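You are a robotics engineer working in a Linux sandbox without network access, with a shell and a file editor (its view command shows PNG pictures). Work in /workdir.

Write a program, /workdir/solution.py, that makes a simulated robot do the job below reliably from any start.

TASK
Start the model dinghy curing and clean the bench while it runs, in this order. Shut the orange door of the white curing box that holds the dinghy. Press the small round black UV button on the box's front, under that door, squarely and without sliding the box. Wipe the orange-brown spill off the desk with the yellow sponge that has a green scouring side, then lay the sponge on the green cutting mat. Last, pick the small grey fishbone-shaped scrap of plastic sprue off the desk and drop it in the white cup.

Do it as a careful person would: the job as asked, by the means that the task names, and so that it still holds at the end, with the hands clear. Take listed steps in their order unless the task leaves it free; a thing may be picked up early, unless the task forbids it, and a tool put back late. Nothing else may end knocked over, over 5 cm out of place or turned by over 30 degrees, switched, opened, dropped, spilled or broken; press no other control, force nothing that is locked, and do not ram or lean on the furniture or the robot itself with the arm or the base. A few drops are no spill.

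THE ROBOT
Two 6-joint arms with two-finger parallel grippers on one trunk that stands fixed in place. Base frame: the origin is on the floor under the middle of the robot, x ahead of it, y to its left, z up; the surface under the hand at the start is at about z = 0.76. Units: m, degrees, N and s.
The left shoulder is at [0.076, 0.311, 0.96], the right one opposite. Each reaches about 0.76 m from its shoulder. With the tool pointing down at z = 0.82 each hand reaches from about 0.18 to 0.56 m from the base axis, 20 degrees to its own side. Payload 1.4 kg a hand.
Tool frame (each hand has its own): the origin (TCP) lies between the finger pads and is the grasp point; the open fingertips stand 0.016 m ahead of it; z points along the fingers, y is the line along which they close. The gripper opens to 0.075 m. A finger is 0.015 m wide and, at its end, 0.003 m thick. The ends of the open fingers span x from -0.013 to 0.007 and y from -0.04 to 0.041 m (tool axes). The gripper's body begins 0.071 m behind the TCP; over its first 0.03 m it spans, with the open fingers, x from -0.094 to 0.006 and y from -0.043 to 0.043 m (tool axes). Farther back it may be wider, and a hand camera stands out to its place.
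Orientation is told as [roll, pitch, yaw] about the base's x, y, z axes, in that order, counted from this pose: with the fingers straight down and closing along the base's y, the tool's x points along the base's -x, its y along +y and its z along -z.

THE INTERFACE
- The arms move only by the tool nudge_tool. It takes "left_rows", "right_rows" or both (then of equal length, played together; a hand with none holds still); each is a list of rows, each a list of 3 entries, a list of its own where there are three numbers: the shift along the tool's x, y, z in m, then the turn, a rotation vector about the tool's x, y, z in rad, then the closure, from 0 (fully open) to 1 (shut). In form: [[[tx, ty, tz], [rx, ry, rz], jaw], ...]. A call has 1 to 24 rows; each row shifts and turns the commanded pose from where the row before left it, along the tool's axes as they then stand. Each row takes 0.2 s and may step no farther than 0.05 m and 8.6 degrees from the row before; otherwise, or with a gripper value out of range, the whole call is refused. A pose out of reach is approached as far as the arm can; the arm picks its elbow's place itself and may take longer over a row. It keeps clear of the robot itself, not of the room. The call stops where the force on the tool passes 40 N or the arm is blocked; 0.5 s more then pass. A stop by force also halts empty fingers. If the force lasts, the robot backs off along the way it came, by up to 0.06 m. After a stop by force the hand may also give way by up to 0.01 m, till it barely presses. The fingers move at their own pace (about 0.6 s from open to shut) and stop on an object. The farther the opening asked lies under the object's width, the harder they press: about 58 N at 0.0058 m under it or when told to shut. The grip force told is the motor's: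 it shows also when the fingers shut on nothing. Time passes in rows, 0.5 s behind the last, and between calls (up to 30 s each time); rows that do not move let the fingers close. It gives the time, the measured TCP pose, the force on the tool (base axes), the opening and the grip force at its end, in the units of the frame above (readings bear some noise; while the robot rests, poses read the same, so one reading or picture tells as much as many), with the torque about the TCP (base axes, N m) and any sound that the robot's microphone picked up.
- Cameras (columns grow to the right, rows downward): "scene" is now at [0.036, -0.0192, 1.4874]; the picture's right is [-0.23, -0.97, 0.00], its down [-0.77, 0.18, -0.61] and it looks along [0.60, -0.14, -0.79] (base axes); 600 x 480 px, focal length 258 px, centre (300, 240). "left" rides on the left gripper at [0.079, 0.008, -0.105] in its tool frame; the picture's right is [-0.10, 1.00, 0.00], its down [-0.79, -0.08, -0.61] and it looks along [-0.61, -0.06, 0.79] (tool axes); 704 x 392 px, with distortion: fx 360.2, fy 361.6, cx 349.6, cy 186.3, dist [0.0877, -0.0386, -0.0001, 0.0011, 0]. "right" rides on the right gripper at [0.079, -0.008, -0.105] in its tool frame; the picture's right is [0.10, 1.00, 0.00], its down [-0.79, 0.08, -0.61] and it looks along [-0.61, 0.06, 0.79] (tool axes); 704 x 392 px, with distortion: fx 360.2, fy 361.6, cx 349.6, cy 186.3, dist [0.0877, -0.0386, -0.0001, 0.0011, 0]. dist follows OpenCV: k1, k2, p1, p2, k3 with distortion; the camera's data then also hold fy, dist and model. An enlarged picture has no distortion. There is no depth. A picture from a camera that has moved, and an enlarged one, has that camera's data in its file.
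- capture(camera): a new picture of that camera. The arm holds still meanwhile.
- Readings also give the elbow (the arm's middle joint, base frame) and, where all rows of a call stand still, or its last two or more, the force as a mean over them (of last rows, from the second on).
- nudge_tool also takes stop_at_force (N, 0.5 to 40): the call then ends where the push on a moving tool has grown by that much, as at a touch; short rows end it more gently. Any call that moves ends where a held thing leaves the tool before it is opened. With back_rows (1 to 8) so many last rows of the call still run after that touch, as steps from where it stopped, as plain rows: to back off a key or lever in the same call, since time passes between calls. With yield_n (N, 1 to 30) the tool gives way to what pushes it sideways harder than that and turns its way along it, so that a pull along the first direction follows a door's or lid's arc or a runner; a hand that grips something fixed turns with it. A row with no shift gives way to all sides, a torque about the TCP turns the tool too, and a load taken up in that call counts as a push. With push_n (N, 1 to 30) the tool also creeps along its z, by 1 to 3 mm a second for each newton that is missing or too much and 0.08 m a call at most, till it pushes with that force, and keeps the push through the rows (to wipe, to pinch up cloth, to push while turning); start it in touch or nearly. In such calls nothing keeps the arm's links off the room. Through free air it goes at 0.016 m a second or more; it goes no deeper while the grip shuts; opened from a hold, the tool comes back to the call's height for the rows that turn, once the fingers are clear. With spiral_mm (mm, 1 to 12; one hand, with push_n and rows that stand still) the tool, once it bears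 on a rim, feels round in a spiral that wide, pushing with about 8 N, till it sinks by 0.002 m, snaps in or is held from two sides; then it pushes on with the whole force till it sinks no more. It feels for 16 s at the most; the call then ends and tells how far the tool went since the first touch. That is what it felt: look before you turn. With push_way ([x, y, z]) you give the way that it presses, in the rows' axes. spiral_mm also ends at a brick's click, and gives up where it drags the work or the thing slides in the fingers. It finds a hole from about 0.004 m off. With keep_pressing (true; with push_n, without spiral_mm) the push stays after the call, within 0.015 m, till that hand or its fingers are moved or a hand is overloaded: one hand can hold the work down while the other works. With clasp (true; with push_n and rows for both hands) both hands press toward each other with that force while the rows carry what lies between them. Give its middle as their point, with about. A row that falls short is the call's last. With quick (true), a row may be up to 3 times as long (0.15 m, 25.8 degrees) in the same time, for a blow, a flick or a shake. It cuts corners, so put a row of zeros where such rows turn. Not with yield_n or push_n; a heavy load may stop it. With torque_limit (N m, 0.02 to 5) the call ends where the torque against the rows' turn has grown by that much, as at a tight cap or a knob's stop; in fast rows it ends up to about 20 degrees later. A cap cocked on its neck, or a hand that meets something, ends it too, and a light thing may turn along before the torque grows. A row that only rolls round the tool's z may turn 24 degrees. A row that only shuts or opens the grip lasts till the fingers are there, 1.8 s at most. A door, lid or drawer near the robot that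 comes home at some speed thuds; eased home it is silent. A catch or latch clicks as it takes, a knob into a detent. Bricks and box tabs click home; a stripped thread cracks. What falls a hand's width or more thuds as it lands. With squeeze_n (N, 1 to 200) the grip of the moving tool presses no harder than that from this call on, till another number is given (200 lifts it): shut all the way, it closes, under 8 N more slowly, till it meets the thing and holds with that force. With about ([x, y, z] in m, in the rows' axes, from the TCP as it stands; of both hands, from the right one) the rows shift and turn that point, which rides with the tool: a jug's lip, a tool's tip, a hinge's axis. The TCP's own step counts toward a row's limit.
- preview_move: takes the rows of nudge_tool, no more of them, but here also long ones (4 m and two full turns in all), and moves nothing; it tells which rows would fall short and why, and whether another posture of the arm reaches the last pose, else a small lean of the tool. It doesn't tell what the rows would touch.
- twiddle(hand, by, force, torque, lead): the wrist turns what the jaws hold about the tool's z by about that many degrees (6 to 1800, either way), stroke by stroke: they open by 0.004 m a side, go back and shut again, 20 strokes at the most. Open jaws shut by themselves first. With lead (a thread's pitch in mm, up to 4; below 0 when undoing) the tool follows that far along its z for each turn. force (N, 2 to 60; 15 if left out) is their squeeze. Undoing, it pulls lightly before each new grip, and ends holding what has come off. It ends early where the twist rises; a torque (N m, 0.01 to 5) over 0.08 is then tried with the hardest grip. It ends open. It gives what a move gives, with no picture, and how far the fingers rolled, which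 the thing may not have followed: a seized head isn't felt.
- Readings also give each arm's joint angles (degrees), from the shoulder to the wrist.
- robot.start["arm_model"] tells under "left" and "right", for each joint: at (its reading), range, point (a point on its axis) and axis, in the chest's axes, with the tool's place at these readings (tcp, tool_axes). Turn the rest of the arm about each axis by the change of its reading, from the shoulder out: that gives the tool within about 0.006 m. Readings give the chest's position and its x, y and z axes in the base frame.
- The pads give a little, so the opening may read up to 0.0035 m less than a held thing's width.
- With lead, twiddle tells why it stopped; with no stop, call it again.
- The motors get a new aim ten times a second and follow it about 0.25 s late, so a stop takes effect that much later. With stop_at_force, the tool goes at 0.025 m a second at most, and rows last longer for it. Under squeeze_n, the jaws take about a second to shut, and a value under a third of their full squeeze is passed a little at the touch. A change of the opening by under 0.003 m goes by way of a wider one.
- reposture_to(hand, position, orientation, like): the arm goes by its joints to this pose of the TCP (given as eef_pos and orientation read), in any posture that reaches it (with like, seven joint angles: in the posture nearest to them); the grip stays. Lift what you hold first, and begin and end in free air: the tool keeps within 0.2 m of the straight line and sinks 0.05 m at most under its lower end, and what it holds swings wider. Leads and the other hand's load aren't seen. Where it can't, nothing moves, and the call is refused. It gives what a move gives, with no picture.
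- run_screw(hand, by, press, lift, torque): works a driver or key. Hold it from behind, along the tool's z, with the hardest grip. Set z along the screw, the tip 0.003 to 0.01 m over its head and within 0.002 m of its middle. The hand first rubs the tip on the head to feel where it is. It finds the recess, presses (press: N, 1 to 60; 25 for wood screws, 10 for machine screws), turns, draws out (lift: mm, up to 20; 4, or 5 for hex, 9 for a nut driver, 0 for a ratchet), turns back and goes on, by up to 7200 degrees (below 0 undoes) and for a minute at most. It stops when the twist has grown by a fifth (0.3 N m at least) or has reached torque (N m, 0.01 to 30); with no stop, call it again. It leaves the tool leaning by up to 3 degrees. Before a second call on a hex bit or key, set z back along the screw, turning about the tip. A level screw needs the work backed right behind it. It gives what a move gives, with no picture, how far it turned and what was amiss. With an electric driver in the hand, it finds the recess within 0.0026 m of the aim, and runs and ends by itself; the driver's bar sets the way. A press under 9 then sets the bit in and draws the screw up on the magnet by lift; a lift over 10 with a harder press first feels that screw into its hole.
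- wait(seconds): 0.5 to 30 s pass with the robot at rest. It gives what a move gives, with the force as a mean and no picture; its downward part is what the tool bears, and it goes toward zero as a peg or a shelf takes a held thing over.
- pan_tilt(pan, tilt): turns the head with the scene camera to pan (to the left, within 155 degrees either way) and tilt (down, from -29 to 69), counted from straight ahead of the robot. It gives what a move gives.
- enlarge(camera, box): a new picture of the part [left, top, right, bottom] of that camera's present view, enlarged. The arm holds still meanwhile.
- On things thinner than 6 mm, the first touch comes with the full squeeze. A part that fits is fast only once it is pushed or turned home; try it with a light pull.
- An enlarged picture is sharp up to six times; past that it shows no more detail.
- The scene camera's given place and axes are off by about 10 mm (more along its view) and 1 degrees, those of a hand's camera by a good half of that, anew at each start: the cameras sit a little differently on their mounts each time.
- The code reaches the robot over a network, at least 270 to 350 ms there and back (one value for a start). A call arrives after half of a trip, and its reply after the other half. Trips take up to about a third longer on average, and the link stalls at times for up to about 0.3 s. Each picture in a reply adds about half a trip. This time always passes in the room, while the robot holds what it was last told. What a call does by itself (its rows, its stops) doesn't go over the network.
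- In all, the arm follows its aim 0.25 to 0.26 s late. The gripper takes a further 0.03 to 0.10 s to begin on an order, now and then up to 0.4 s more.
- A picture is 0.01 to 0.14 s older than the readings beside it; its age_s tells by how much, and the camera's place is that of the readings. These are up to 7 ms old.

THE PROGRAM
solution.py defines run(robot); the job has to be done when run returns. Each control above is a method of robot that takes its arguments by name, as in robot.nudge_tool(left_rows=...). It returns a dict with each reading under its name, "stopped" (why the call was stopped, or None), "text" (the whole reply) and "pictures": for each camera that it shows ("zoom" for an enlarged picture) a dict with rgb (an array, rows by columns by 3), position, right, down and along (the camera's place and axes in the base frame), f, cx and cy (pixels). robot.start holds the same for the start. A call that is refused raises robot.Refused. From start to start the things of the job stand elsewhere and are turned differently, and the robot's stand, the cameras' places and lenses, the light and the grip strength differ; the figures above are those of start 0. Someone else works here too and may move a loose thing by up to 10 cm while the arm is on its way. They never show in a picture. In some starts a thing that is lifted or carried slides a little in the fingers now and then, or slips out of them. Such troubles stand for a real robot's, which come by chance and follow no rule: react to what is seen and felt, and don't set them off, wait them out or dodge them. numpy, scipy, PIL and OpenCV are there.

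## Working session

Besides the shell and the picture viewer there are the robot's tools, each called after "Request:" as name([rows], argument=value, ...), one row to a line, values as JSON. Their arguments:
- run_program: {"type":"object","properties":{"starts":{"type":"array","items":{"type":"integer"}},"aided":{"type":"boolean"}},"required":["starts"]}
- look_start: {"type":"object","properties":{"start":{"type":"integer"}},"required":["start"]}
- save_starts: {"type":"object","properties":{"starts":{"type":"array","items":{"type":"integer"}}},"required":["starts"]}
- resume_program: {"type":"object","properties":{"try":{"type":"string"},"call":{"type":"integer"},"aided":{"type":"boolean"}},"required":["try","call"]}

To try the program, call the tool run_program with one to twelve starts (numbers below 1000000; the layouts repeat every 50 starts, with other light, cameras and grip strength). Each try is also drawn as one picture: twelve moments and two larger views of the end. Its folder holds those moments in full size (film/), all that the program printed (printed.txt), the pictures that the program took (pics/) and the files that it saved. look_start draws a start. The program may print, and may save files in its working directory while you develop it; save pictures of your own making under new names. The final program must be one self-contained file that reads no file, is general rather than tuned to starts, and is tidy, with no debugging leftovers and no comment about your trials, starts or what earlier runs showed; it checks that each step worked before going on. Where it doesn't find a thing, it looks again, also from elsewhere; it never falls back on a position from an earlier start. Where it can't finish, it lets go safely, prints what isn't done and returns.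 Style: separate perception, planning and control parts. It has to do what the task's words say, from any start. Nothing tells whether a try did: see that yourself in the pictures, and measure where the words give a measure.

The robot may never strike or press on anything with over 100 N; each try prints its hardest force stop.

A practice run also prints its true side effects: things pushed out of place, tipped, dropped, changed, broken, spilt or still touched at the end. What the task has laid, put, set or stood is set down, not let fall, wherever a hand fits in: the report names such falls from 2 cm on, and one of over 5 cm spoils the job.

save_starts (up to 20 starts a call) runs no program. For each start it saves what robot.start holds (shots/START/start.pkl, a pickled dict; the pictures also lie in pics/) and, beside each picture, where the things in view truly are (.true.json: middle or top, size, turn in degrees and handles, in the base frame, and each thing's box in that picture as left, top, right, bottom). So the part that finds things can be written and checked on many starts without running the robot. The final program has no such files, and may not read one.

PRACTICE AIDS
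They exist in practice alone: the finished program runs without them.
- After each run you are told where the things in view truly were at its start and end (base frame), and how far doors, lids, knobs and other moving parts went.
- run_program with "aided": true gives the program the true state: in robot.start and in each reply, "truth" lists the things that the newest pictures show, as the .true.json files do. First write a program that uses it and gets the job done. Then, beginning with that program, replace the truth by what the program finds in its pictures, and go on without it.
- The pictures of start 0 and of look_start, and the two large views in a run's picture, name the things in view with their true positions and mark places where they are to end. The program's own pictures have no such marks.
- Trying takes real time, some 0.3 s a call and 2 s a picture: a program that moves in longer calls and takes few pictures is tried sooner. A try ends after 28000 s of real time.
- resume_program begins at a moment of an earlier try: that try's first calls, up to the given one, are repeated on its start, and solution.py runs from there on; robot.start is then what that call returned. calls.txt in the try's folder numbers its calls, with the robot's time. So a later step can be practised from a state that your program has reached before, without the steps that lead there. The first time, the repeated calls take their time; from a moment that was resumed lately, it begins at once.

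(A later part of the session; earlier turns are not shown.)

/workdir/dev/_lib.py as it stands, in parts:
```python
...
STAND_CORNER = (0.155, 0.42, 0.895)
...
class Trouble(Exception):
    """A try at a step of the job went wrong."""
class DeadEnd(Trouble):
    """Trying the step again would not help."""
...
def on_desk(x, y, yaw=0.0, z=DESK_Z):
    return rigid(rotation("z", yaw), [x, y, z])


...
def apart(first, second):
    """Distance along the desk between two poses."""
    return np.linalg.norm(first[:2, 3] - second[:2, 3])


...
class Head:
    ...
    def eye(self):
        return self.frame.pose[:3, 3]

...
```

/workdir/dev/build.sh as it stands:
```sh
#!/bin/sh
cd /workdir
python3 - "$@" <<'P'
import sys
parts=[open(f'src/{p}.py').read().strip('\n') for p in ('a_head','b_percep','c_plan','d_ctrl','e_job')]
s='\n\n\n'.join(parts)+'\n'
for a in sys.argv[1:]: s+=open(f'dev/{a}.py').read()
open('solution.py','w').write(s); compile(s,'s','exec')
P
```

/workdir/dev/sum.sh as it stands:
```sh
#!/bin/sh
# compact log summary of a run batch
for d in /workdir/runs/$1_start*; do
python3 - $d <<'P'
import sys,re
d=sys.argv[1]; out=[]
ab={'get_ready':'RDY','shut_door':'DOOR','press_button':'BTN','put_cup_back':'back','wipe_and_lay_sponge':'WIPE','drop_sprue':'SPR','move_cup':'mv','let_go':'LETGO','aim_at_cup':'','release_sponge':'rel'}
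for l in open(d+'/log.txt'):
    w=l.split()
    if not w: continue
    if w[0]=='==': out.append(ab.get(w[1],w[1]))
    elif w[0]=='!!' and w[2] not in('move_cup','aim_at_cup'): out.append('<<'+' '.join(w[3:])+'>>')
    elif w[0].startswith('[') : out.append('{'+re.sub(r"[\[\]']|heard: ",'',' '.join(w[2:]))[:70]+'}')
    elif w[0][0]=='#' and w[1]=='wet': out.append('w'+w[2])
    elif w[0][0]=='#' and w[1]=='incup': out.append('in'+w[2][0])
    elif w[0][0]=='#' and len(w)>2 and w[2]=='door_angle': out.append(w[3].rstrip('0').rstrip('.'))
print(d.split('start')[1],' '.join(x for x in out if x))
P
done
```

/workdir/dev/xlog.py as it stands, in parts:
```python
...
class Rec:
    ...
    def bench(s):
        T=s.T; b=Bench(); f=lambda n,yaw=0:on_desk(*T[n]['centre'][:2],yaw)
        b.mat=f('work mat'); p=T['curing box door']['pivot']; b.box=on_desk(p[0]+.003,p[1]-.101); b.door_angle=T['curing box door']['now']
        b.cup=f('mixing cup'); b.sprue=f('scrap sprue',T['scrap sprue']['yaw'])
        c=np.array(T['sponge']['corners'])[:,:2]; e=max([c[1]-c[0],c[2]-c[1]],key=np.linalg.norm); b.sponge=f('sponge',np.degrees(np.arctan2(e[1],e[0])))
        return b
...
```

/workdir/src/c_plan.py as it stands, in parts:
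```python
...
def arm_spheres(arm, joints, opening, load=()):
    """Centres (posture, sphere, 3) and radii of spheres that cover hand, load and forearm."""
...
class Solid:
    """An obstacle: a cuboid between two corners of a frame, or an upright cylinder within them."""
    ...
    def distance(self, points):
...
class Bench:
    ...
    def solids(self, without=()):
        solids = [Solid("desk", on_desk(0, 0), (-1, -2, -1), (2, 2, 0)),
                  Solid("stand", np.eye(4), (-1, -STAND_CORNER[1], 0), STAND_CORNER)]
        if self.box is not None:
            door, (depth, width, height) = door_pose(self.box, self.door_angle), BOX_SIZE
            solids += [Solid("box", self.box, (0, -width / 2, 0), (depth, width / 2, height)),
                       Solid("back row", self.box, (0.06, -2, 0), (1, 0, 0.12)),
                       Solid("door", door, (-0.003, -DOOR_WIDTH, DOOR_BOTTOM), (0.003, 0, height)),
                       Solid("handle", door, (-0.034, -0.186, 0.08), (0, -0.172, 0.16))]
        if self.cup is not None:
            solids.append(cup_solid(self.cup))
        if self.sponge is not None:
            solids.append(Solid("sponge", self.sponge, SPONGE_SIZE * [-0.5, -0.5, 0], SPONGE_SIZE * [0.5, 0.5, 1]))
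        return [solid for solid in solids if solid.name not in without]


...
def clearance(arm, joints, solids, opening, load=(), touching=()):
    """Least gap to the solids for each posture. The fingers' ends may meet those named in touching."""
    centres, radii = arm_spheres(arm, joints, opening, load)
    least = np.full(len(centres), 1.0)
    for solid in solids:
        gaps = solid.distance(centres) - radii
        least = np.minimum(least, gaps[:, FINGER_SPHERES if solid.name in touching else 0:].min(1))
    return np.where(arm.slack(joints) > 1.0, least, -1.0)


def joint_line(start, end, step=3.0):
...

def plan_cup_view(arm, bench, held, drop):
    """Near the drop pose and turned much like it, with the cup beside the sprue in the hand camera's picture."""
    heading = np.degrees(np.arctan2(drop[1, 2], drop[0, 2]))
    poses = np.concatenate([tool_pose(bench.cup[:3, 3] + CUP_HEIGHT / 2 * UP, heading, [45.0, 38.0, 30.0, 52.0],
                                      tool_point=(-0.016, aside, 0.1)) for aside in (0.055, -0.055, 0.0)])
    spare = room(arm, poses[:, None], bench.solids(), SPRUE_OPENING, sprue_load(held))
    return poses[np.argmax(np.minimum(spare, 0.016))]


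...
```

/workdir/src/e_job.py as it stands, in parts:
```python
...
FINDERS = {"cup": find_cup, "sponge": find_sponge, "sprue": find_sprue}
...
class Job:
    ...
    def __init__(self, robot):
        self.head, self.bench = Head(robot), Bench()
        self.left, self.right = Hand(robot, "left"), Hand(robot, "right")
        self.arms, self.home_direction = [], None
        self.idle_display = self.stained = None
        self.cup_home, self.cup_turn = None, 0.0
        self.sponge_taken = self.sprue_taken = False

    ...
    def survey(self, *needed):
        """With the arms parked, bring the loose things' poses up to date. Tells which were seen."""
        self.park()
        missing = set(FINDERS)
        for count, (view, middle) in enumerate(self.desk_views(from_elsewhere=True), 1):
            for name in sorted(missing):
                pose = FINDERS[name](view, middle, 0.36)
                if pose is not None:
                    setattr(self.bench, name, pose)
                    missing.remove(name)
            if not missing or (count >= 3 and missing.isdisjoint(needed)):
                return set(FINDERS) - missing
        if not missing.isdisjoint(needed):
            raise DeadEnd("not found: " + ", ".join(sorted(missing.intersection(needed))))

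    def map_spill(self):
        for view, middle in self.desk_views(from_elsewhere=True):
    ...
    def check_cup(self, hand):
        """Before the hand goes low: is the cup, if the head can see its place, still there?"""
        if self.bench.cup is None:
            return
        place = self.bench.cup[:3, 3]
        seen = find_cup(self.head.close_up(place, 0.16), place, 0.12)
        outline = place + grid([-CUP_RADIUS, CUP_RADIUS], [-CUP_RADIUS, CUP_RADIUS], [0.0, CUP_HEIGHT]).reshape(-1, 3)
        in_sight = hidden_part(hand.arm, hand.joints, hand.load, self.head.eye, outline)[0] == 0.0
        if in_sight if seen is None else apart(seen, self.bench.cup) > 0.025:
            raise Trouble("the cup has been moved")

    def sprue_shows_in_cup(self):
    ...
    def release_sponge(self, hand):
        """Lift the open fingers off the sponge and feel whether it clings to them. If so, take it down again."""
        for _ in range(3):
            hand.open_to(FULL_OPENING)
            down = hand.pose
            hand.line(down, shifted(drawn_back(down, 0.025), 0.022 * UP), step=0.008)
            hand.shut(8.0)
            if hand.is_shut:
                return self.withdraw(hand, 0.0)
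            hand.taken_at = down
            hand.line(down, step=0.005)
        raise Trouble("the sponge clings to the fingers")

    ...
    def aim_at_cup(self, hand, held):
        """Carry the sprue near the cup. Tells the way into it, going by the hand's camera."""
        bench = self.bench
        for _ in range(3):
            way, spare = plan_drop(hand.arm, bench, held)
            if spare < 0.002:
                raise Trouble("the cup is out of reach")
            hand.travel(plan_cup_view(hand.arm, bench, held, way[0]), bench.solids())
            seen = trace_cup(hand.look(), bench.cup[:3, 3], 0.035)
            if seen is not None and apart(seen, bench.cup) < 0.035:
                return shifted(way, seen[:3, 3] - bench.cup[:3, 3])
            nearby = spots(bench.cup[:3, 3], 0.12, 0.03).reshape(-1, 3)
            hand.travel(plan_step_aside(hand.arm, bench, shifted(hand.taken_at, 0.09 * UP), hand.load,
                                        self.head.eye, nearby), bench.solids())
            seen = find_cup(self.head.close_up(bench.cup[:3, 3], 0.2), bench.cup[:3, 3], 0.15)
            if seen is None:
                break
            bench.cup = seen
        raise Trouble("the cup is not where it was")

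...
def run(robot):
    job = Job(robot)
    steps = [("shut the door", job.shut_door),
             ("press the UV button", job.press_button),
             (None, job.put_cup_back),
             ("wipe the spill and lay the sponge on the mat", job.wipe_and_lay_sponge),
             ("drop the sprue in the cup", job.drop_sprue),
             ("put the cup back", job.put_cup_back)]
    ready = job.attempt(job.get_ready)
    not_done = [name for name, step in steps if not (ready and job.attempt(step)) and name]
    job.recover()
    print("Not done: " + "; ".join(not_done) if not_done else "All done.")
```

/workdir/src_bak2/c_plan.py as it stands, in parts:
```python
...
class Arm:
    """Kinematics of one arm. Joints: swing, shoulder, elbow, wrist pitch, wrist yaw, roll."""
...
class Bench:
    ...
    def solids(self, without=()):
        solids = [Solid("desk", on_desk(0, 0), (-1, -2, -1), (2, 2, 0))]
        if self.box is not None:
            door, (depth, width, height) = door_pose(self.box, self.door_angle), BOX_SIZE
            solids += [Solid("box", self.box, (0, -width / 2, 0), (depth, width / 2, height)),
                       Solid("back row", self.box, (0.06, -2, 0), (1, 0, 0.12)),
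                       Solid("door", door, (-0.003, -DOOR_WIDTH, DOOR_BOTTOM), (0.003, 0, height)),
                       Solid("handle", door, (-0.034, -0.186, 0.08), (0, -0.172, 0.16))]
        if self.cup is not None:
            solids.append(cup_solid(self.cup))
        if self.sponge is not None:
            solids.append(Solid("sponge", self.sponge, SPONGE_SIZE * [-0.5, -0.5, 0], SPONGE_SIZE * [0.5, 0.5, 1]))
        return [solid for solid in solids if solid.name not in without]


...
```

```bash
cd /workdir; rm -rf src_bak4; cp -r src src_bak4; dev/sum.sh 027 | cut -c1-330; grep -n "STOP" -B9 -A8 runs/027_start134/log.txt | cut -c1-330
```

```text
106 RDY 49.75 w552 DOOR 49.75 mv DOOR 49.75 6 3.75 1 1 DOOR 0.75 BTN {click} BTN back mv back WIPE w0 rel WIPE w0 SPR SPR inT back LETGO
117 RDY 50 w587 DOOR 50 10.75 2.75 0.5 0.5 DOOR 0.25 BTN {click} BTN back WIPE w0 rel WIPE w0 SPR SPR inT back LETGO
124 RDY 50 w598 DOOR 50 10.25 3.5 0.5 0.5 DOOR 0.5 BTN {click} BTN back WIPE w0 rel WIPE w0 SPR SPR inT back LETGO
127 RDY 50 w588 DOOR 50 mv DOOR 49.75 10.25 3.5 0.75 0.75 DOOR 1 BTN {click} BTN back mv back WIPE w0 rel WIPE w0 SPR SPR inT back LETGO
128 RDY 50.25 w541 DOOR 50.25 mv DOOR 50.25 9.25 4 0.75 0.75 DOOR 0.75 BTN {click} BTN back mv back WIPE w0 rel WIPE w0 SPR SPR inT back LETGO
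130 RDY 50 w590 DOOR 50 11.25 2.5 1.25 0.25 DOOR 0 BTN {click} BTN back WIPE w0 rel WIPE w0 SPR SPR inT back LETGO
131 RDY 49.75 w586 DOOR 49.75 mv DOOR 49.75 12.5 3 0.75 0.75 DOOR 0.75 BTN {click} BTN back mv back WIPE w0 rel WIPE w0 SPR SPR inT back LETGO
132 RDY 50 w593 DOOR 50 11.25 4 0.5 0.5 DOOR 0.25 BTN {click} BTN back WIPE w0 rel WIPE w0 SPR SPR inT back LETGO
134 RDY 49.5 w588 DOOR 49.5 mv DOOR 49.5 14.25 2.75 0.5 0.5 DOOR 0.5 BTN {click} BTN back mv back WIPE {"left hand out of reach, approached as far as the arm can: row 2 (row } <<the left arm was stopped: out of reach>> LETGO WIPE w0 rel WIPE w0 SPR SPR inT back LETGO
135 RDY 49.75 w594 DOOR 49.75 mv DOOR 49.75 10.25 4 0.25 DOOR 0.25 BTN {click} BTN back mv back WIPE w1 rel WIPE w1 SPR SPR inT back LETGO
136 RDY 50 w598 DOOR 50 mv <<the cup is not where it was>> LETGO DOOR 50 9.25 3.5 0.5 0.5 DOOR 0.75 BTN {click} BTN back WIPE w0 rel WIPE w0 SPR SPR inT back LETGO
138 RDY 50 w589 DOOR 50 13.25 3 0.75 0.75 DOOR 0.75 BTN {click} BTN back WIPE w0 rel WIPE w0 SPR SPR inF inT back LETGO
114- #38 t190 sponge [265.5 -26.4 760. ] 71 0.81
115- #39 t190 sprue [450.7 238.4 760. ] -41 0.09
116-   101 ope l t194.6 pos [ 240.6  513.3 1007.3] err [ 2.  -1.4 -4.6] F [2.1, 2.7, 2.2] gap 0.0745 0.2
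117-   102 fol l t199.7 pos [267.4 -22.1 858.9] err [1.  1.9 1.4] F [0.0, 0.4, -0.4] gap 0.0745 0.0
118- #40 t200 cup [473.5  62.3 760. ] 0 0.75
119- #41 t200 sponge* [271.  -21.9 766.5] 71 0.99
120-   105 fol l t202.6 pos [269.9 -26.1 835.9] err [-0.2 -1.4  3.3] F [-1.1, 0.3, 2.0] gap 0.0745 0.1
121- #42 t203 sponge* [271.7 -21.8 766.2] 71 0.99
122-  [107 t204.4]  ["left hand out of reach, approached as far as the arm can: row 2 (row 2: the arm would meet the robot's body; short by 0.004 m and 0.0 degrees)"]
123:   107 STOP l t204.4 pos [271.1 -26.3 826.4] err [0. 0. 0.] F [-1.5, 2.0, 1.9] gap 0.0745 0.1
124-   107 fol l t204.4 pos [271.1 -26.3 826.4] err [0. 0. 0.] F [-1.5, 2.0, 1.9] gap 0.0745 0.1
125-!! Trouble wipe_and_lay_sponge the left arm was stopped: out of reach
126-== let_go t204 call 107
127-   108 ope l t205.7 pos [271.1 -26.2 826.4] err [-0.   0.1  0. ] F [-1.7, -0.3, 2.4] gap 0.0745 0.0
128-   109 fol l t208.2 pos [268.9 -33.  893.3] err [  1.    2.2 -12.3] F [0.1, 1.1, -2.6] gap 0.0745 0.1
129-   110 fol l t213.3 pos [ 239.2  513.9 1014.4] err [ 0.6 -0.9  2.5] F [0.9, -1.0, 1.4] gap 0.0745 0.0
130-   111 ren l t214.4 pos [ 238.5  514.6 1013.8] err [-0.  -0.1  2. ] F [-1.1, -2.2, -0.4] gap 0.0745 0.2
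131-== wipe_and_lay_sponge t214 call 111
```

```bash
cd /workdir; python3 - <<'P'
def sub(path,a,b,n=1):
    s=open(path).read(); assert s.count(a)>=1,(path,a); open(path,'w').write(s.replace(a,b) if n==0 else s.replace(a,b,n))
sub('src/c_plan.py','''        solids = [Solid("desk", on_desk(0, 0), (-1, -2, -1), (2, 2, 0)),
                  Solid("stand", np.eye(4), (-1, -STAND_CORNER[1], 0), STAND_CORNER)]
''','''        solids = [Solid("desk", on_desk(0, 0), (-1, -2, -1), (2, 2, 0))]
''')
sub('src/c_plan.py','''    """Least gap to the solids for each posture. The fingers' ends may meet those named in touching."""
    centres, radii = arm_spheres(arm, joints, opening, load)
    least = np.full(len(centres), 1.0)
''','''    """Least gap to the solids for each posture. The fingers' ends may meet those named in touching.

    The robot guards its own stand by the joints as read, so that gap is taken without the calibration.
    """
    stand = Solid("stand", np.eye(4), (-1, -STAND_CORNER[1], 0), STAND_CORNER)
    as_read, radii = arm_spheres(Arm(arm.side), joints, opening, load)
    least = (stand.distance(as_read) - radii).min(1)
    centres = arm_spheres(arm, joints, opening, load)[0]
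''')
sub('src/c_plan.py','''def plan_cup_view(arm, bench, held, drop):
    """Near the drop pose and turned much like it, with the cup beside the sprue in the hand camera's picture."""
''','''def plan_cup_view(arm, bench, held, drop, side):
    """Near the drop pose and turned much like it, with the cup beside the sprue in the hand camera's picture."""
''')
sub('src/c_plan.py','''                                      tool_point=(-0.016, aside, 0.1)) for aside in (0.055, -0.055, 0.0)])''','''                                      tool_point=(-0.016, side * aside, 0.1)) for aside in (0.055, -0.055, 0.0)])''')
sub('src/e_job.py','''        for _ in range(3):
            way, spare = plan_drop''','''        for side in (1, -1, 1):
            way, spare = plan_drop''')
sub('src/e_job.py','plan_cup_view(hand.arm, bench, held, way[0])','plan_cup_view(hand.arm, bench, held, way[0], side)')
sub('src/e_job.py','''        """With the arms parked, bring the loose things' poses up to date. Tells which were seen."""''','''        """With the arms parked, bring the loose things' poses up to date. Those needed are searched for."""''')
sub('src/e_job.py','''                return set(FINDERS) - missing
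        if not missing.isdisjoint(needed):
            raise DeadEnd("not found: " + ", ".join(sorted(missing.intersection(needed))))
''','''                return
        raise DeadEnd("not found: " + ", ".join(sorted(missing.intersection(needed))))
''')
sub('src/e_job.py','''        """Before the hand goes low: is the cup, if the head can see its place, still there?"""''','''        """Before the hand goes low: is the cup, if the head can see its place, still there?

        The arm's shadow can hide the cup too, so a cup that is merely not seen stops the hand only once.
        """''')
sub('src/e_job.py','''        if in_sight if seen is None else apart(seen, self.bench.cup) > 0.025:
            raise Trouble("the cup has been moved")
''','''        if seen is None and in_sight and not self.cup_was_missed:
            self.cup_was_missed = True
            raise Trouble("the cup is not where it was")
        if seen is not None and apart(seen, self.bench.cup) > 0.025:
            raise Trouble("the cup has been moved")
''')
sub('src/e_job.py','self.sponge_taken = self.sprue_taken = False','self.cup_was_missed = self.sponge_taken = self.sprue_taken = False')
sub('src/e_job.py','''    steps = [("shut the door", job.shut_door),
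             ("press the UV button", job.press_button),
             (None, job.put_cup_back),
''','''    steps = [("shut the door", job.shut_door),
             ("press the UV button", job.press_button),
             (None, job.put_cup_back),  # May be left till the end if something is in its way.
''')
P
grep -n "stand" dev/fake.py | cut -c1-120; export OMP_NUM_THREADS=1 OPENBLAS_NUM_THREADS=1; python3 dev/fake.py 'range(40)' 0 0 | cut -c1-250; python3 dev/fake.py 'range(1000,1100)' 1 0 | cut -c1-250; dev/build.sh harness full
```

```text
1:"""Offline stand-in: perfect arms, true perception, person moves and slips."""
14:    for s in b.solids(without=('desk','cup','sponge','stand')):
40 of 40 time [235. 272.] cpu [2. 6.]
1010 FAIL box [0.65 0.12] cup [-183.  -76.] ['moved:sprue[-81 -11]'] {} {'the sprue is out of reach': 1, 'Not done: drop the sprue in the cup': 1}
1018 FAIL box [0.65 0.22] cup [ -81. -113.] ['moved:sprue[-73 108]'] {} {'the sprue is out of reach': 1, 'Not done: drop the sprue in the cup': 1}
1019 ok box [0.65 0.17] cup [-177. -214.] ['moved:cup[-163 -121]'] {'cup': -9} {}
1028 FAIL box [0.65 0.22] cup [ -31. -200.] ['moved:sprue[-86  98]'] {} {'the sprue is out of reach': 1, 'Not done: drop the sprue in the cup': 1}
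1049 ok box [0.65 0.17] cup [ -55. -241.] [] {} {'there is no way to carry the sponge': 1}
1056 ok box [0.65 0.12] cup [-94. -91.] ['moved:cup[-183  -98]'] {} {'the cup is not where it was': 1, 'there is no way to carry the sponge': 1}
1058 FAIL box [0.65 0.22] cup [-52. -84.] ['moved:cup[-64  -8]'] {} {'the cup is not where it was': 1, 'there is no room to move the cup': 2, 'the UV light is not to be started with the door open': 1, 'Not done: shut the door; press the UV button; dr
1059 FAIL box [0.65 0.17] cup [-50. -78.] ['moved:cup[-41   2]'] {} {'the cup is not where it was': 1, 'there is no room to move the cup': 2, 'the UV light is not to be started with the door open': 1, 'Not done: shut the door; press the UV button; dr
1062 ok box [0.6  0.17] cup [-130. -101.] ['moved:cup[-201  -93]'] {'cup': -5} {'the cup is not where it was': 1}
1080 FAIL box [0.7  0.12] cup [ -21. -241.] ['moved:cup[ -90 -213]'] {} {'the sprue is out of reach': 1, 'Not done: drop the sprue in the cup': 1}
1084 FAIL box [0.65 0.17] cup [-78. -97.] ['moved:cup[-46 -43]'] {} {'the cup is not where it was': 1, 'there is no room to move the cup': 2, 'Not done: put the cup back': 1}
93 of 100 time [215. 279.] cpu [2. 4.]
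```

Request:
run_program(starts=[150,151,153,155,158,160,161,165,171,175,179,183])

```text
start 150: the program ran to its end; ended at 257 s after 132 calls; force stops 0; side effects: none; picture: runs/028_start150/film.png
truly, at the start (base frame, m): curing box door middle [0.616, 0.154, 0.881], turned to 50.0 degrees (shut 0.0, open 110.0); curing box start button middle [0.698, 0.055, 0.787], slid to -0.0 (shut 0.0, open 0.002); sponge middle [0.512, -0.048, 0.776]; work mat top [0.5, -0.28, 0.763], turned -90.0 degrees; scrap sprue middle [0.511, 0.146, 0.762], turned 154.0 degrees; mixing cup middle [0.633, -0.037, 0.79], turned -126.0 degrees; work mat middle [0.5, -0.28, 0.761], turned -90.0 degrees
truly, at the end (base frame, m): curing box door middle [0.696, 0.116, 0.881], turned to 0.0 degrees (shut 0.0, open 110.0); curing box start button middle [0.698, 0.055, 0.787], slid to -0.0 (shut 0.0, open 0.002); sponge middle [0.47, -0.2, 0.779]; work mat top [0.5, -0.28, 0.763], turned -90.0 degrees; scrap sprue middle [0.688, -0.087, 0.788], turned -164.0 degrees; mixing cup middle [0.686, -0.089, 0.79], turned -123.0 degrees
truly, parts that move: curing box door turns from 0 (shut) to 110 (open) degrees: 50 at the start, -0 to 50 on the way, 0 at the end; curing box start button slides from 0 (shut) to 2 (open) mm: -0 at the start, -0 to 1.4 on the way, -0 at the end; parts scale tare button slides from 0 (shut) to 2 (open) mm: -0 at the start, -0 to -0 on the way, -0 at the end; charger start button slides from 0 (shut) to 2 (open) mm: -0 at the start, -0 to -0 on the way, -0 at the end
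Trouble: the cup is not where it was
All done.

start 151: the program ran to its end; ended at 361 s after 185 calls; force stops 0; side effects: none; picture: runs/028_start151/film.png
truly, at the start (base frame, m): curing box door middle [0.616, 0.254, 0.881], turned to 50.0 degrees (shut 0.0, open 110.0); curing box start button middle [0.698, 0.155, 0.787], slid to -0.0 (shut 0.0, open 0.002); sponge middle [0.343, 0.03, 0.776]; work mat top [0.5, -0.18, 0.763], turned -90.0 degrees; scrap sprue middle [0.333, 0.267, 0.762], turned -109.0 degrees; mixing cup middle [0.449, 0.031, 0.79], turned -159.0 degrees; work mat middle [0.5, -0.18, 0.761], turned -90.0 degrees
truly, at the end (base frame, m): curing box door middle [0.696, 0.216, 0.881], turned to 0.0 degrees (shut 0.0, open 110.0); curing box start button middle [0.698, 0.155, 0.787], slid to -0.0 (shut 0.0, open 0.002); sponge middle [0.5, -0.179, 0.779]; work mat top [0.5, -0.18, 0.763], turned -90.0 degrees; scrap sprue middle [0.506, 0.027, 0.788], turned 167.0 degrees; mixing cup middle [0.504, 0.028, 0.79], turned -155.0 degrees; spare rudder middle [0.45, -0.78, 0.762], turned -90.0 degrees
truly, parts that move: curing box door turns from 0 (shut) to 110 (open) degrees: 50 at the start, -0 to 50 on the way, 0 at the end; curing box start button slides from 0 (shut) to 2 (open) mm: -0 at the start, -0 to 1.5 on the way, -0 at the end; parts scale tare button slides from 0 (shut) to 2 (open) mm: -0 at the start, -0 to -0 on the way, -0 at the end; charger start button slides from 0 (shut) to 2 (open) mm: -0 at the start, -0 to -0 on the way, -0 at the end
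Trouble: the cup is not where it was
All done.

start 153: the program ran to its end; ended at 287 s after 151 calls; force stops 0; side effects: none; picture: runs/028_start153/film.png
truly, at the start (base frame, m): curing box door middle [0.566, 0.204, 0.881], turned to 50.0 degrees (shut 0.0, open 110.0); curing box start button middle [0.648, 0.105, 0.787], slid to -0.0 (shut 0.0, open 0.002); sponge middle [0.292, 0.013, 0.776]; work mat top [0.45, -0.23, 0.763], turned -90.0 degrees; scrap sprue middle [0.452, 0.167, 0.762], turned 32.0 degrees; mixing cup middle [0.511, 0.001, 0.79], turned -102.0 degrees; work mat middle [0.45, -0.23, 0.761], turned -90.0 degrees
truly, at the end (base frame, m): curing box door middle [0.646, 0.166, 0.881], turned to 0.0 degrees (shut 0.0, open 110.0); curing box start button middle [0.648, 0.105, 0.787], slid to -0.0 (shut 0.0, open 0.002); sponge middle [0.417, -0.149, 0.779]; work mat top [0.45, -0.23, 0.763], turned -90.0 degrees; scrap sprue middle [0.515, -0.002, 0.788], turned 61.0 degrees; mixing cup middle [0.513, -0.004, 0.79], turned -105.0 degrees; spare rudder middle [0.4, -0.83, 0.762], turned -90.0 degrees
truly, parts that move: curing box door turns from 0 (shut) to 110 (open) degrees: 50 at the start, -0 to 50 on the way, 0 at the end; curing box start button slides from 0 (shut) to 2 (open) mm: -0 at the start, -0 to 1.5 on the way, -0 at the end; parts scale tare button slides from 0 (shut) to 2 (open) mm: -0 at the start, -0 to -0 on the way, -0 at the end; charger start button slides from 0 (shut) to 2 (open) mm: -0 at the start, -0 to -0 on the way, -0 at the end
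All done.

start 155: the program ran to its end; ended at 224 s after 123 calls; force stops 0; side effects: none; picture: runs/028_start155/film.png
truly, at the start (base frame, m): curing box door middle [0.616, 0.254, 0.881], turned to 50.0 degrees (shut 0.0, open 110.0); sponge middle [0.482, 0.068, 0.776]; scrap sprue middle [0.435, 0.275, 0.762], turned -142.0 degrees; mixing cup middle [0.648, 0.001, 0.79], turned 165.0 degrees; work mat middle [0.5, -0.18, 0.761], turned -90.0 degrees
truly, at the end (base frame, m): curing box door middle [0.696, 0.216, 0.881], turned to 0.0 degrees (shut 0.0, open 110.0); curing box start button middle [0.698, 0.155, 0.787], slid to -0.0 (shut 0.0, open 0.002); sponge middle [0.47, -0.103, 0.779]; work mat top [0.5, -0.18, 0.763], turned -90.0 degrees; scrap sprue middle [0.649, -0.007, 0.793], turned 30.0 degrees; mixing cup middle [0.648, 0.001, 0.79], turned 165.0 degrees; spare rudder middle [0.45, -0.78, 0.762], turned -90.0 degrees
truly, parts that move: curing box door turns from 0 (shut) to 110 (open) degrees: 50 at the start, -0 to 50 on the way, 0 at the end; curing box start button slides from 0 (shut) to 2 (open) mm: -0 at the start, -0 to 1.5 on the way, -0 at the end; parts scale tare button slides from 0 (shut) to 2 (open) mm: -0 at the start, -0 to -0 on the way, -0 at the end; charger start button slides from 0 (shut) to 2 (open) mm: -0 at the start, -0 to -0 on the way, -0 at the end
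All done.

start 158: the program ran to its end; ended at 315 s after 164 calls; force stops 0; side effects: none; picture: runs/028_start158/film.png
truly, at the start (base frame, m): curing box door middle [0.616, 0.254, 0.881], turned to 50.0 degrees (shut 0.0, open 110.0); curing box start button middle [0.698, 0.155, 0.787], slid to -0.0 (shut 0.0, open 0.002); sponge middle [0.427, 0.076, 0.776]; work mat top [0.5, -0.18, 0.763], turned -90.0 degrees; scrap sprue middle [0.387, 0.313, 0.762], turned -106.0 degrees; mixing cup middle [0.617, 0.124, 0.79], turned 96.0 degrees; work mat middle [0.5, -0.18, 0.761], turned -90.0 degrees
truly, at the end (base frame, m): curing box door middle [0.696, 0.216, 0.881], turned to 0.0 degrees (shut 0.0, open 110.0); curing box start button middle [0.698, 0.155, 0.787], slid to -0.0 (shut 0.0, open 0.002); sponge middle [0.466, -0.104, 0.779]; work mat top [0.5, -0.18, 0.763], turned -90.0 degrees; scrap sprue middle [0.619, 0.115, 0.793], turned 106.0 degrees; mixing cup middle [0.619, 0.121, 0.79], turned 95.0 degrees; spare rudder middle [0.45, -0.78, 0.762], turned -90.0 degrees
truly, parts that move: curing box door turns from 0 (shut) to 110 (open) degrees: 50 at the start, -0 to 50 on the way, 0 at the end; curing box start button slides from 0 (shut) to 2 (open) mm: -0 at the start, -0 to 1.5 on the way, -0 at the end; parts scale tare button slides from 0 (shut) to 2 (open) mm: -0 at the start, -0 to -0 on the way, -0 at the end; charger start button slides from 0 (shut) to 2 (open) mm: -0 at the start, -0 to -0 on the way, -0 at the end
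Trouble: the sprue is not where it was
All done.

start 160: the program ran to its end; ended at 315 s after 164 calls; force stops 0; side effects: none; picture: runs/028_start160/film.png
truly, at the start (base frame, m): curing box door middle [0.566, 0.154, 0.881], turned to 50.0 degrees (shut 0.0, open 110.0); sponge middle [0.32, -0.076, 0.776]; work mat top [0.45, -0.28, 0.763], turned -90.0 degrees; scrap sprue middle [0.524, 0.194, 0.762], turned -16.0 degrees; mixing cup middle [0.448, -0.001, 0.79], turned 128.0 degrees; work mat middle [0.45, -0.28, 0.761], turned -90.0 degrees
truly, at the end (base frame, m): curing box door middle [0.646, 0.116, 0.881], turned to 0.0 degrees (shut 0.0, open 110.0); curing box start button middle [0.648, 0.055, 0.787], slid to -0.0 (shut 0.0, open 0.002); sponge middle [0.451, -0.275, 0.779]; work mat top [0.45, -0.28, 0.763], turned -90.0 degrees; scrap sprue middle [0.515, 0.051, 0.789], turned -38.0 degrees; mixing cup middle [0.513, 0.054, 0.79], turned 130.0 degrees; work mat middle [0.45, -0.28, 0.761], turned -90.0 degrees
truly, parts that move: curing box door turns from 0 (shut) to 110 (open) degrees: 50 at the start, -0 to 50 on the way, 0 at the end; curing box start button slides from 0 (shut) to 2 (open) mm: -0 at the start, -0 to 1.5 on the way, -0 at the end; parts scale tare button slides from 0 (shut) to 2 (open) mm: -0 at the start, -0 to -0 on the way, -0 at the end; charger start button slides from 0 (shut) to 2 (open) mm: -0 at the start, -0 to -0 on the way, -0 at the end
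Trouble: the cup is not where it was
All done.

start 161: the program ran to its end; ended at 317 s after 164 calls; force stops 0; side effects: none; picture: runs/028_start161/film.png
truly, at the start (base frame, m): curing box door middle [0.566, 0.154, 0.881], turned to 50.0 degrees (shut 0.0, open 110.0); curing box start button middle [0.648, 0.055, 0.787], slid to -0.0 (shut 0.0, open 0.002); sponge middle [0.424, -0.046, 0.776]; work mat top [0.45, -0.28, 0.763], turned -90.0 degrees; scrap sprue middle [0.369, 0.212, 0.762], turned -120.0 degrees; mixing cup middle [0.555, -0.082, 0.79], turned 34.0 degrees; work mat middle [0.45, -0.28, 0.761], turned -90.0 degrees
truly, at the end (base frame, m): curing box door middle [0.646, 0.116, 0.881], turned to 0.0 degrees (shut 0.0, open 110.0); curing box start button middle [0.648, 0.055, 0.787], slid to -0.0 (shut 0.0, open 0.002); sponge middle [0.412, -0.207, 0.779]; work mat top [0.45, -0.28, 0.763], turned -90.0 degrees; scrap sprue middle [0.562, -0.086, 0.788], turned -145.0 degrees; mixing cup middle [0.561, -0.087, 0.79], turned 34.0 degrees; work mat middle [0.45, -0.28, 0.761], turned -90.0 degrees
truly, parts that move: curing box door turns from 0 (shut) to 110 (open) degrees: 50 at the start, -0 to 50 on the way, 0 at the end; curing box start button slides from 0 (shut) to 2 (open) mm: -0 at the start, -0 to 1.5 on the way, -0 at the end; parts scale tare button slides from 0 (shut) to 2 (open) mm: -0 at the start, -0 to -0 on the way, -0 at the end; charger start button slides from 0 (shut) to 2 (open) mm: -0 at the start, -0 to -0 on the way, -0 at the end
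Trouble: the cup has been moved
All done.

start 165: the program ran to its end; ended at 318 s after 160 calls; force stops 0; side effects: none; picture: runs/028_start165/film.png
truly, at the start (base frame, m): curing box door middle [0.566, 0.254, 0.881], turned to 50.0 degrees (shut 0.0, open 110.0); sponge middle [0.321, 0.019, 0.776]; work mat top [0.45, -0.18, 0.763], turned -90.0 degrees; scrap sprue middle [0.524, 0.278, 0.762], turned 6.0 degrees; mixing cup middle [0.48, 0.091, 0.79], turned -3.0 degrees; work mat middle [0.45, -0.18, 0.761], turned -90.0 degrees
truly, at the end (base frame, m): curing box door middle [0.646, 0.216, 0.881], turned to 0.0 degrees (shut 0.0, open 110.0); curing box start button middle [0.648, 0.155, 0.787], slid to -0.0 (shut 0.0, open 0.002); sponge middle [0.412, -0.1, 0.779]; work mat top [0.45, -0.18, 0.763], turned -90.0 degrees; scrap sprue middle [0.487, 0.084, 0.792], turned -38.0 degrees; mixing cup middle [0.48, 0.091, 0.79], turned -2.0 degrees; spare rudder middle [0.4, -0.78, 0.762], turned -90.0 degrees
truly, parts that move: curing box door turns from 0 (shut) to 110 (open) degrees: 50 at the start, -0 to 50 on the way, 0 at the end; curing box start button slides from 0 (shut) to 2 (open) mm: -0 at the start, -0 to 1.5 on the way, -0 at the end; parts scale tare button slides from 0 (shut) to 2 (open) mm: -0 at the start, -0 to -0 on the way, -0 at the end; charger start button slides from 0 (shut) to 2 (open) mm: -0 at the start, -0 to -0 on the way, -0 at the end
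Trouble: the cup has been moved
All done.

start 171: the program ran to its end; ended at 294 s after 155 calls; force stops 0; side effects: none; picture: runs/028_start171/film.png
truly, at the start (base frame, m): curing box door middle [0.616, 0.204, 0.881], turned to 50.0 degrees (shut 0.0, open 110.0); curing box start button middle [0.698, 0.105, 0.787], slid to -0.0 (shut 0.0, open 0.002); sponge middle [0.426, -0.007, 0.776]; scrap sprue middle [0.564, 0.21, 0.762], turned -25.0 degrees; mixing cup middle [0.614, 0.048, 0.79], turned 117.0 degrees; work mat middle [0.5, -0.23, 0.761], turned -90.0 degrees
truly, at the end (base frame, m): curing box door middle [0.696, 0.166, 0.881], turned to 0.0 degrees (shut 0.0, open 110.0); curing box start button middle [0.698, 0.105, 0.787], slid to -0.0 (shut 0.0, open 0.002); sponge middle [0.464, -0.154, 0.779]; work mat top [0.5, -0.23, 0.763], turned -90.0 degrees; scrap sprue middle [0.619, 0.048, 0.788], turned -24.0 degrees; mixing cup middle [0.616, 0.048, 0.79], turned 118.0 degrees
truly, parts that move: curing box door turns from 0 (shut) to 110 (open) degrees: 50 at the start, -0 to 50 on the way, 0 at the end; curing box start button slides from 0 (shut) to 2 (open) mm: -0 at the start, -0 to 1.5 on the way, -0 at the end; parts scale tare button slides from 0 (shut) to 2 (open) mm: -0 at the start, -0 to -0 on the way, -0 at the end; charger start button slides from 0 (shut) to 2 (open) mm: -0 at the start, -0 to -0 on the way, -0 at the end
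All done.

start 175: the program ran to its end; ended at 315 s after 157 calls; force stops 0; side effects: none; picture: runs/028_start175/film.png
truly, at the start (base frame, m): curing box door middle [0.616, 0.204, 0.881], turned to 50.0 degrees (shut 0.0, open 110.0); sponge middle [0.365, 0.005, 0.776]; work mat top [0.5, -0.23, 0.763], turned -90.0 degrees; scrap sprue middle [0.526, 0.243, 0.762], turned 82.0 degrees; mixing cup middle [0.642, 0.1, 0.79], turned -75.0 degrees; work mat middle [0.5, -0.23, 0.761], turned -90.0 degrees
truly, at the end (base frame, m): curing box door middle [0.696, 0.166, 0.881], turned to 0.0 degrees (shut 0.0, open 110.0); curing box start button middle [0.698, 0.105, 0.787], slid to -0.0 (shut 0.0, open 0.002); sponge middle [0.457, -0.152, 0.779]; work mat top [0.5, -0.23, 0.763], turned -90.0 degrees; scrap sprue middle [0.648, 0.097, 0.788], turned -2.0 degrees; mixing cup middle [0.646, 0.096, 0.79], turned -76.0 degrees
truly, parts that move: curing box door turns from 0 (shut) to 110 (open) degrees: 50 at the start, -0 to 50 on the way, 0 at the end; curing box start button slides from 0 (shut) to 2 (open) mm: -0 at the start, -0 to 1.5 on the way, -0 at the end; parts scale tare button slides from 0 (shut) to 2 (open) mm: -0 at the start, -0 to -0 on the way, -0 at the end; charger start button slides from 0 (shut) to 2 (open) mm: -0 at the start, -0 to -0 on the way, -0 at the end
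All done.

start 179: the program ran to its end; ended at 286 s after 148 calls; force stops 0; side effects: none; picture: runs/028_start179/film.png
truly, at the start (base frame, m): curing box door middle [0.566, 0.204, 0.881], turned to 50.0 degrees (shut 0.0, open 110.0); sponge middle [0.407, -0.009, 0.776]; work mat top [0.45, -0.23, 0.763], turned -90.0 degrees; scrap sprue middle [0.46, 0.168, 0.762], turned 178.0 degrees; mixing cup middle [0.545, -0.008, 0.79], turned -94.0 degrees; work mat middle [0.45, -0.23, 0.761], turned -90.0 degrees
truly, at the end (base frame, m): curing box door middle [0.646, 0.166, 0.881], turned to 0.0 degrees (shut 0.0, open 110.0); curing box start button middle [0.648, 0.105, 0.787], slid to -0.0 (shut 0.0, open 0.002); sponge middle [0.411, -0.15, 0.779]; work mat top [0.45, -0.23, 0.763], turned -90.0 degrees; scrap sprue middle [0.552, -0.01, 0.788], turned 157.0 degrees; mixing cup middle [0.549, -0.01, 0.79], turned -95.0 degrees; spare rudder middle [0.4, -0.83, 0.762], turned -90.0 degrees; work mat middle [0.45, -0.23, 0.761], turned -90.0 degrees
truly, parts that move: curing box door turns from 0 (shut) to 110 (open) degrees: 50 at the start, -0 to 50 on the way, 0 at the end; curing box start button slides from 0 (shut) to 2 (open) mm: -0 at the start, -0 to 1.5 on the way, -0 at the end; parts scale tare button slides from 0 (shut) to 2 (open) mm: -0 at the start, -0 to -0 on the way, -0 at the end; charger start button slides from 0 (shut) to 2 (open) mm: -0 at the start, -0 to -0 on the way, -0 at the end
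All done.

start 183: the program ran to its end; ended at 313 s after 158 calls; force stops 0; side effects: none; picture: runs/028_start183/film.png
truly, at the start (base frame, m): curing box door middle [0.616, 0.254, 0.881], turned to 50.0 degrees (shut 0.0, open 110.0); curing box start button middle [0.698, 0.155, 0.787], slid to -0.0 (shut 0.0, open 0.002); sponge middle [0.405, 0.079, 0.776]; work mat top [0.5, -0.18, 0.763], turned -90.0 degrees; scrap sprue middle [0.416, 0.287, 0.762], turned -159.0 degrees; mixing cup middle [0.582, 0.087, 0.79], turned 91.0 degrees; work mat middle [0.5, -0.18, 0.761], turned -90.0 degrees
truly, at the end (base frame, m): curing box door middle [0.696, 0.216, 0.881], turned to 0.0 degrees (shut 0.0, open 110.0); curing box start button middle [0.698, 0.155, 0.787], slid to -0.0 (shut 0.0, open 0.002); sponge middle [0.466, -0.103, 0.779]; work mat top [0.5, -0.18, 0.763], turned -90.0 degrees; scrap sprue middle [0.521, 0.068, 0.788], turned -156.0 degrees; mixing cup middle [0.519, 0.068, 0.79], turned 97.0 degrees; spare rudder middle [0.45, -0.78, 0.762], turned -90.0 degrees
truly, parts that move: curing box door turns from 0 (shut) to 110 (open) degrees: 50 at the start, -0 to 50 on the way, 0 at the end; curing box start button slides from 0 (shut) to 2 (open) mm: -0 at the start, -0 to 1.4 on the way, -0 at the end; parts scale tare button slides from 0 (shut) to 2 (open) mm: -0 at the start, -0 to -0 on the way, -0 at the end; charger start button slides from 0 (shut) to 2 (open) mm: -0 at the start, -0 to -0 on the way, -0 at the end
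Trouble: the cup is not where it was
All done.
```

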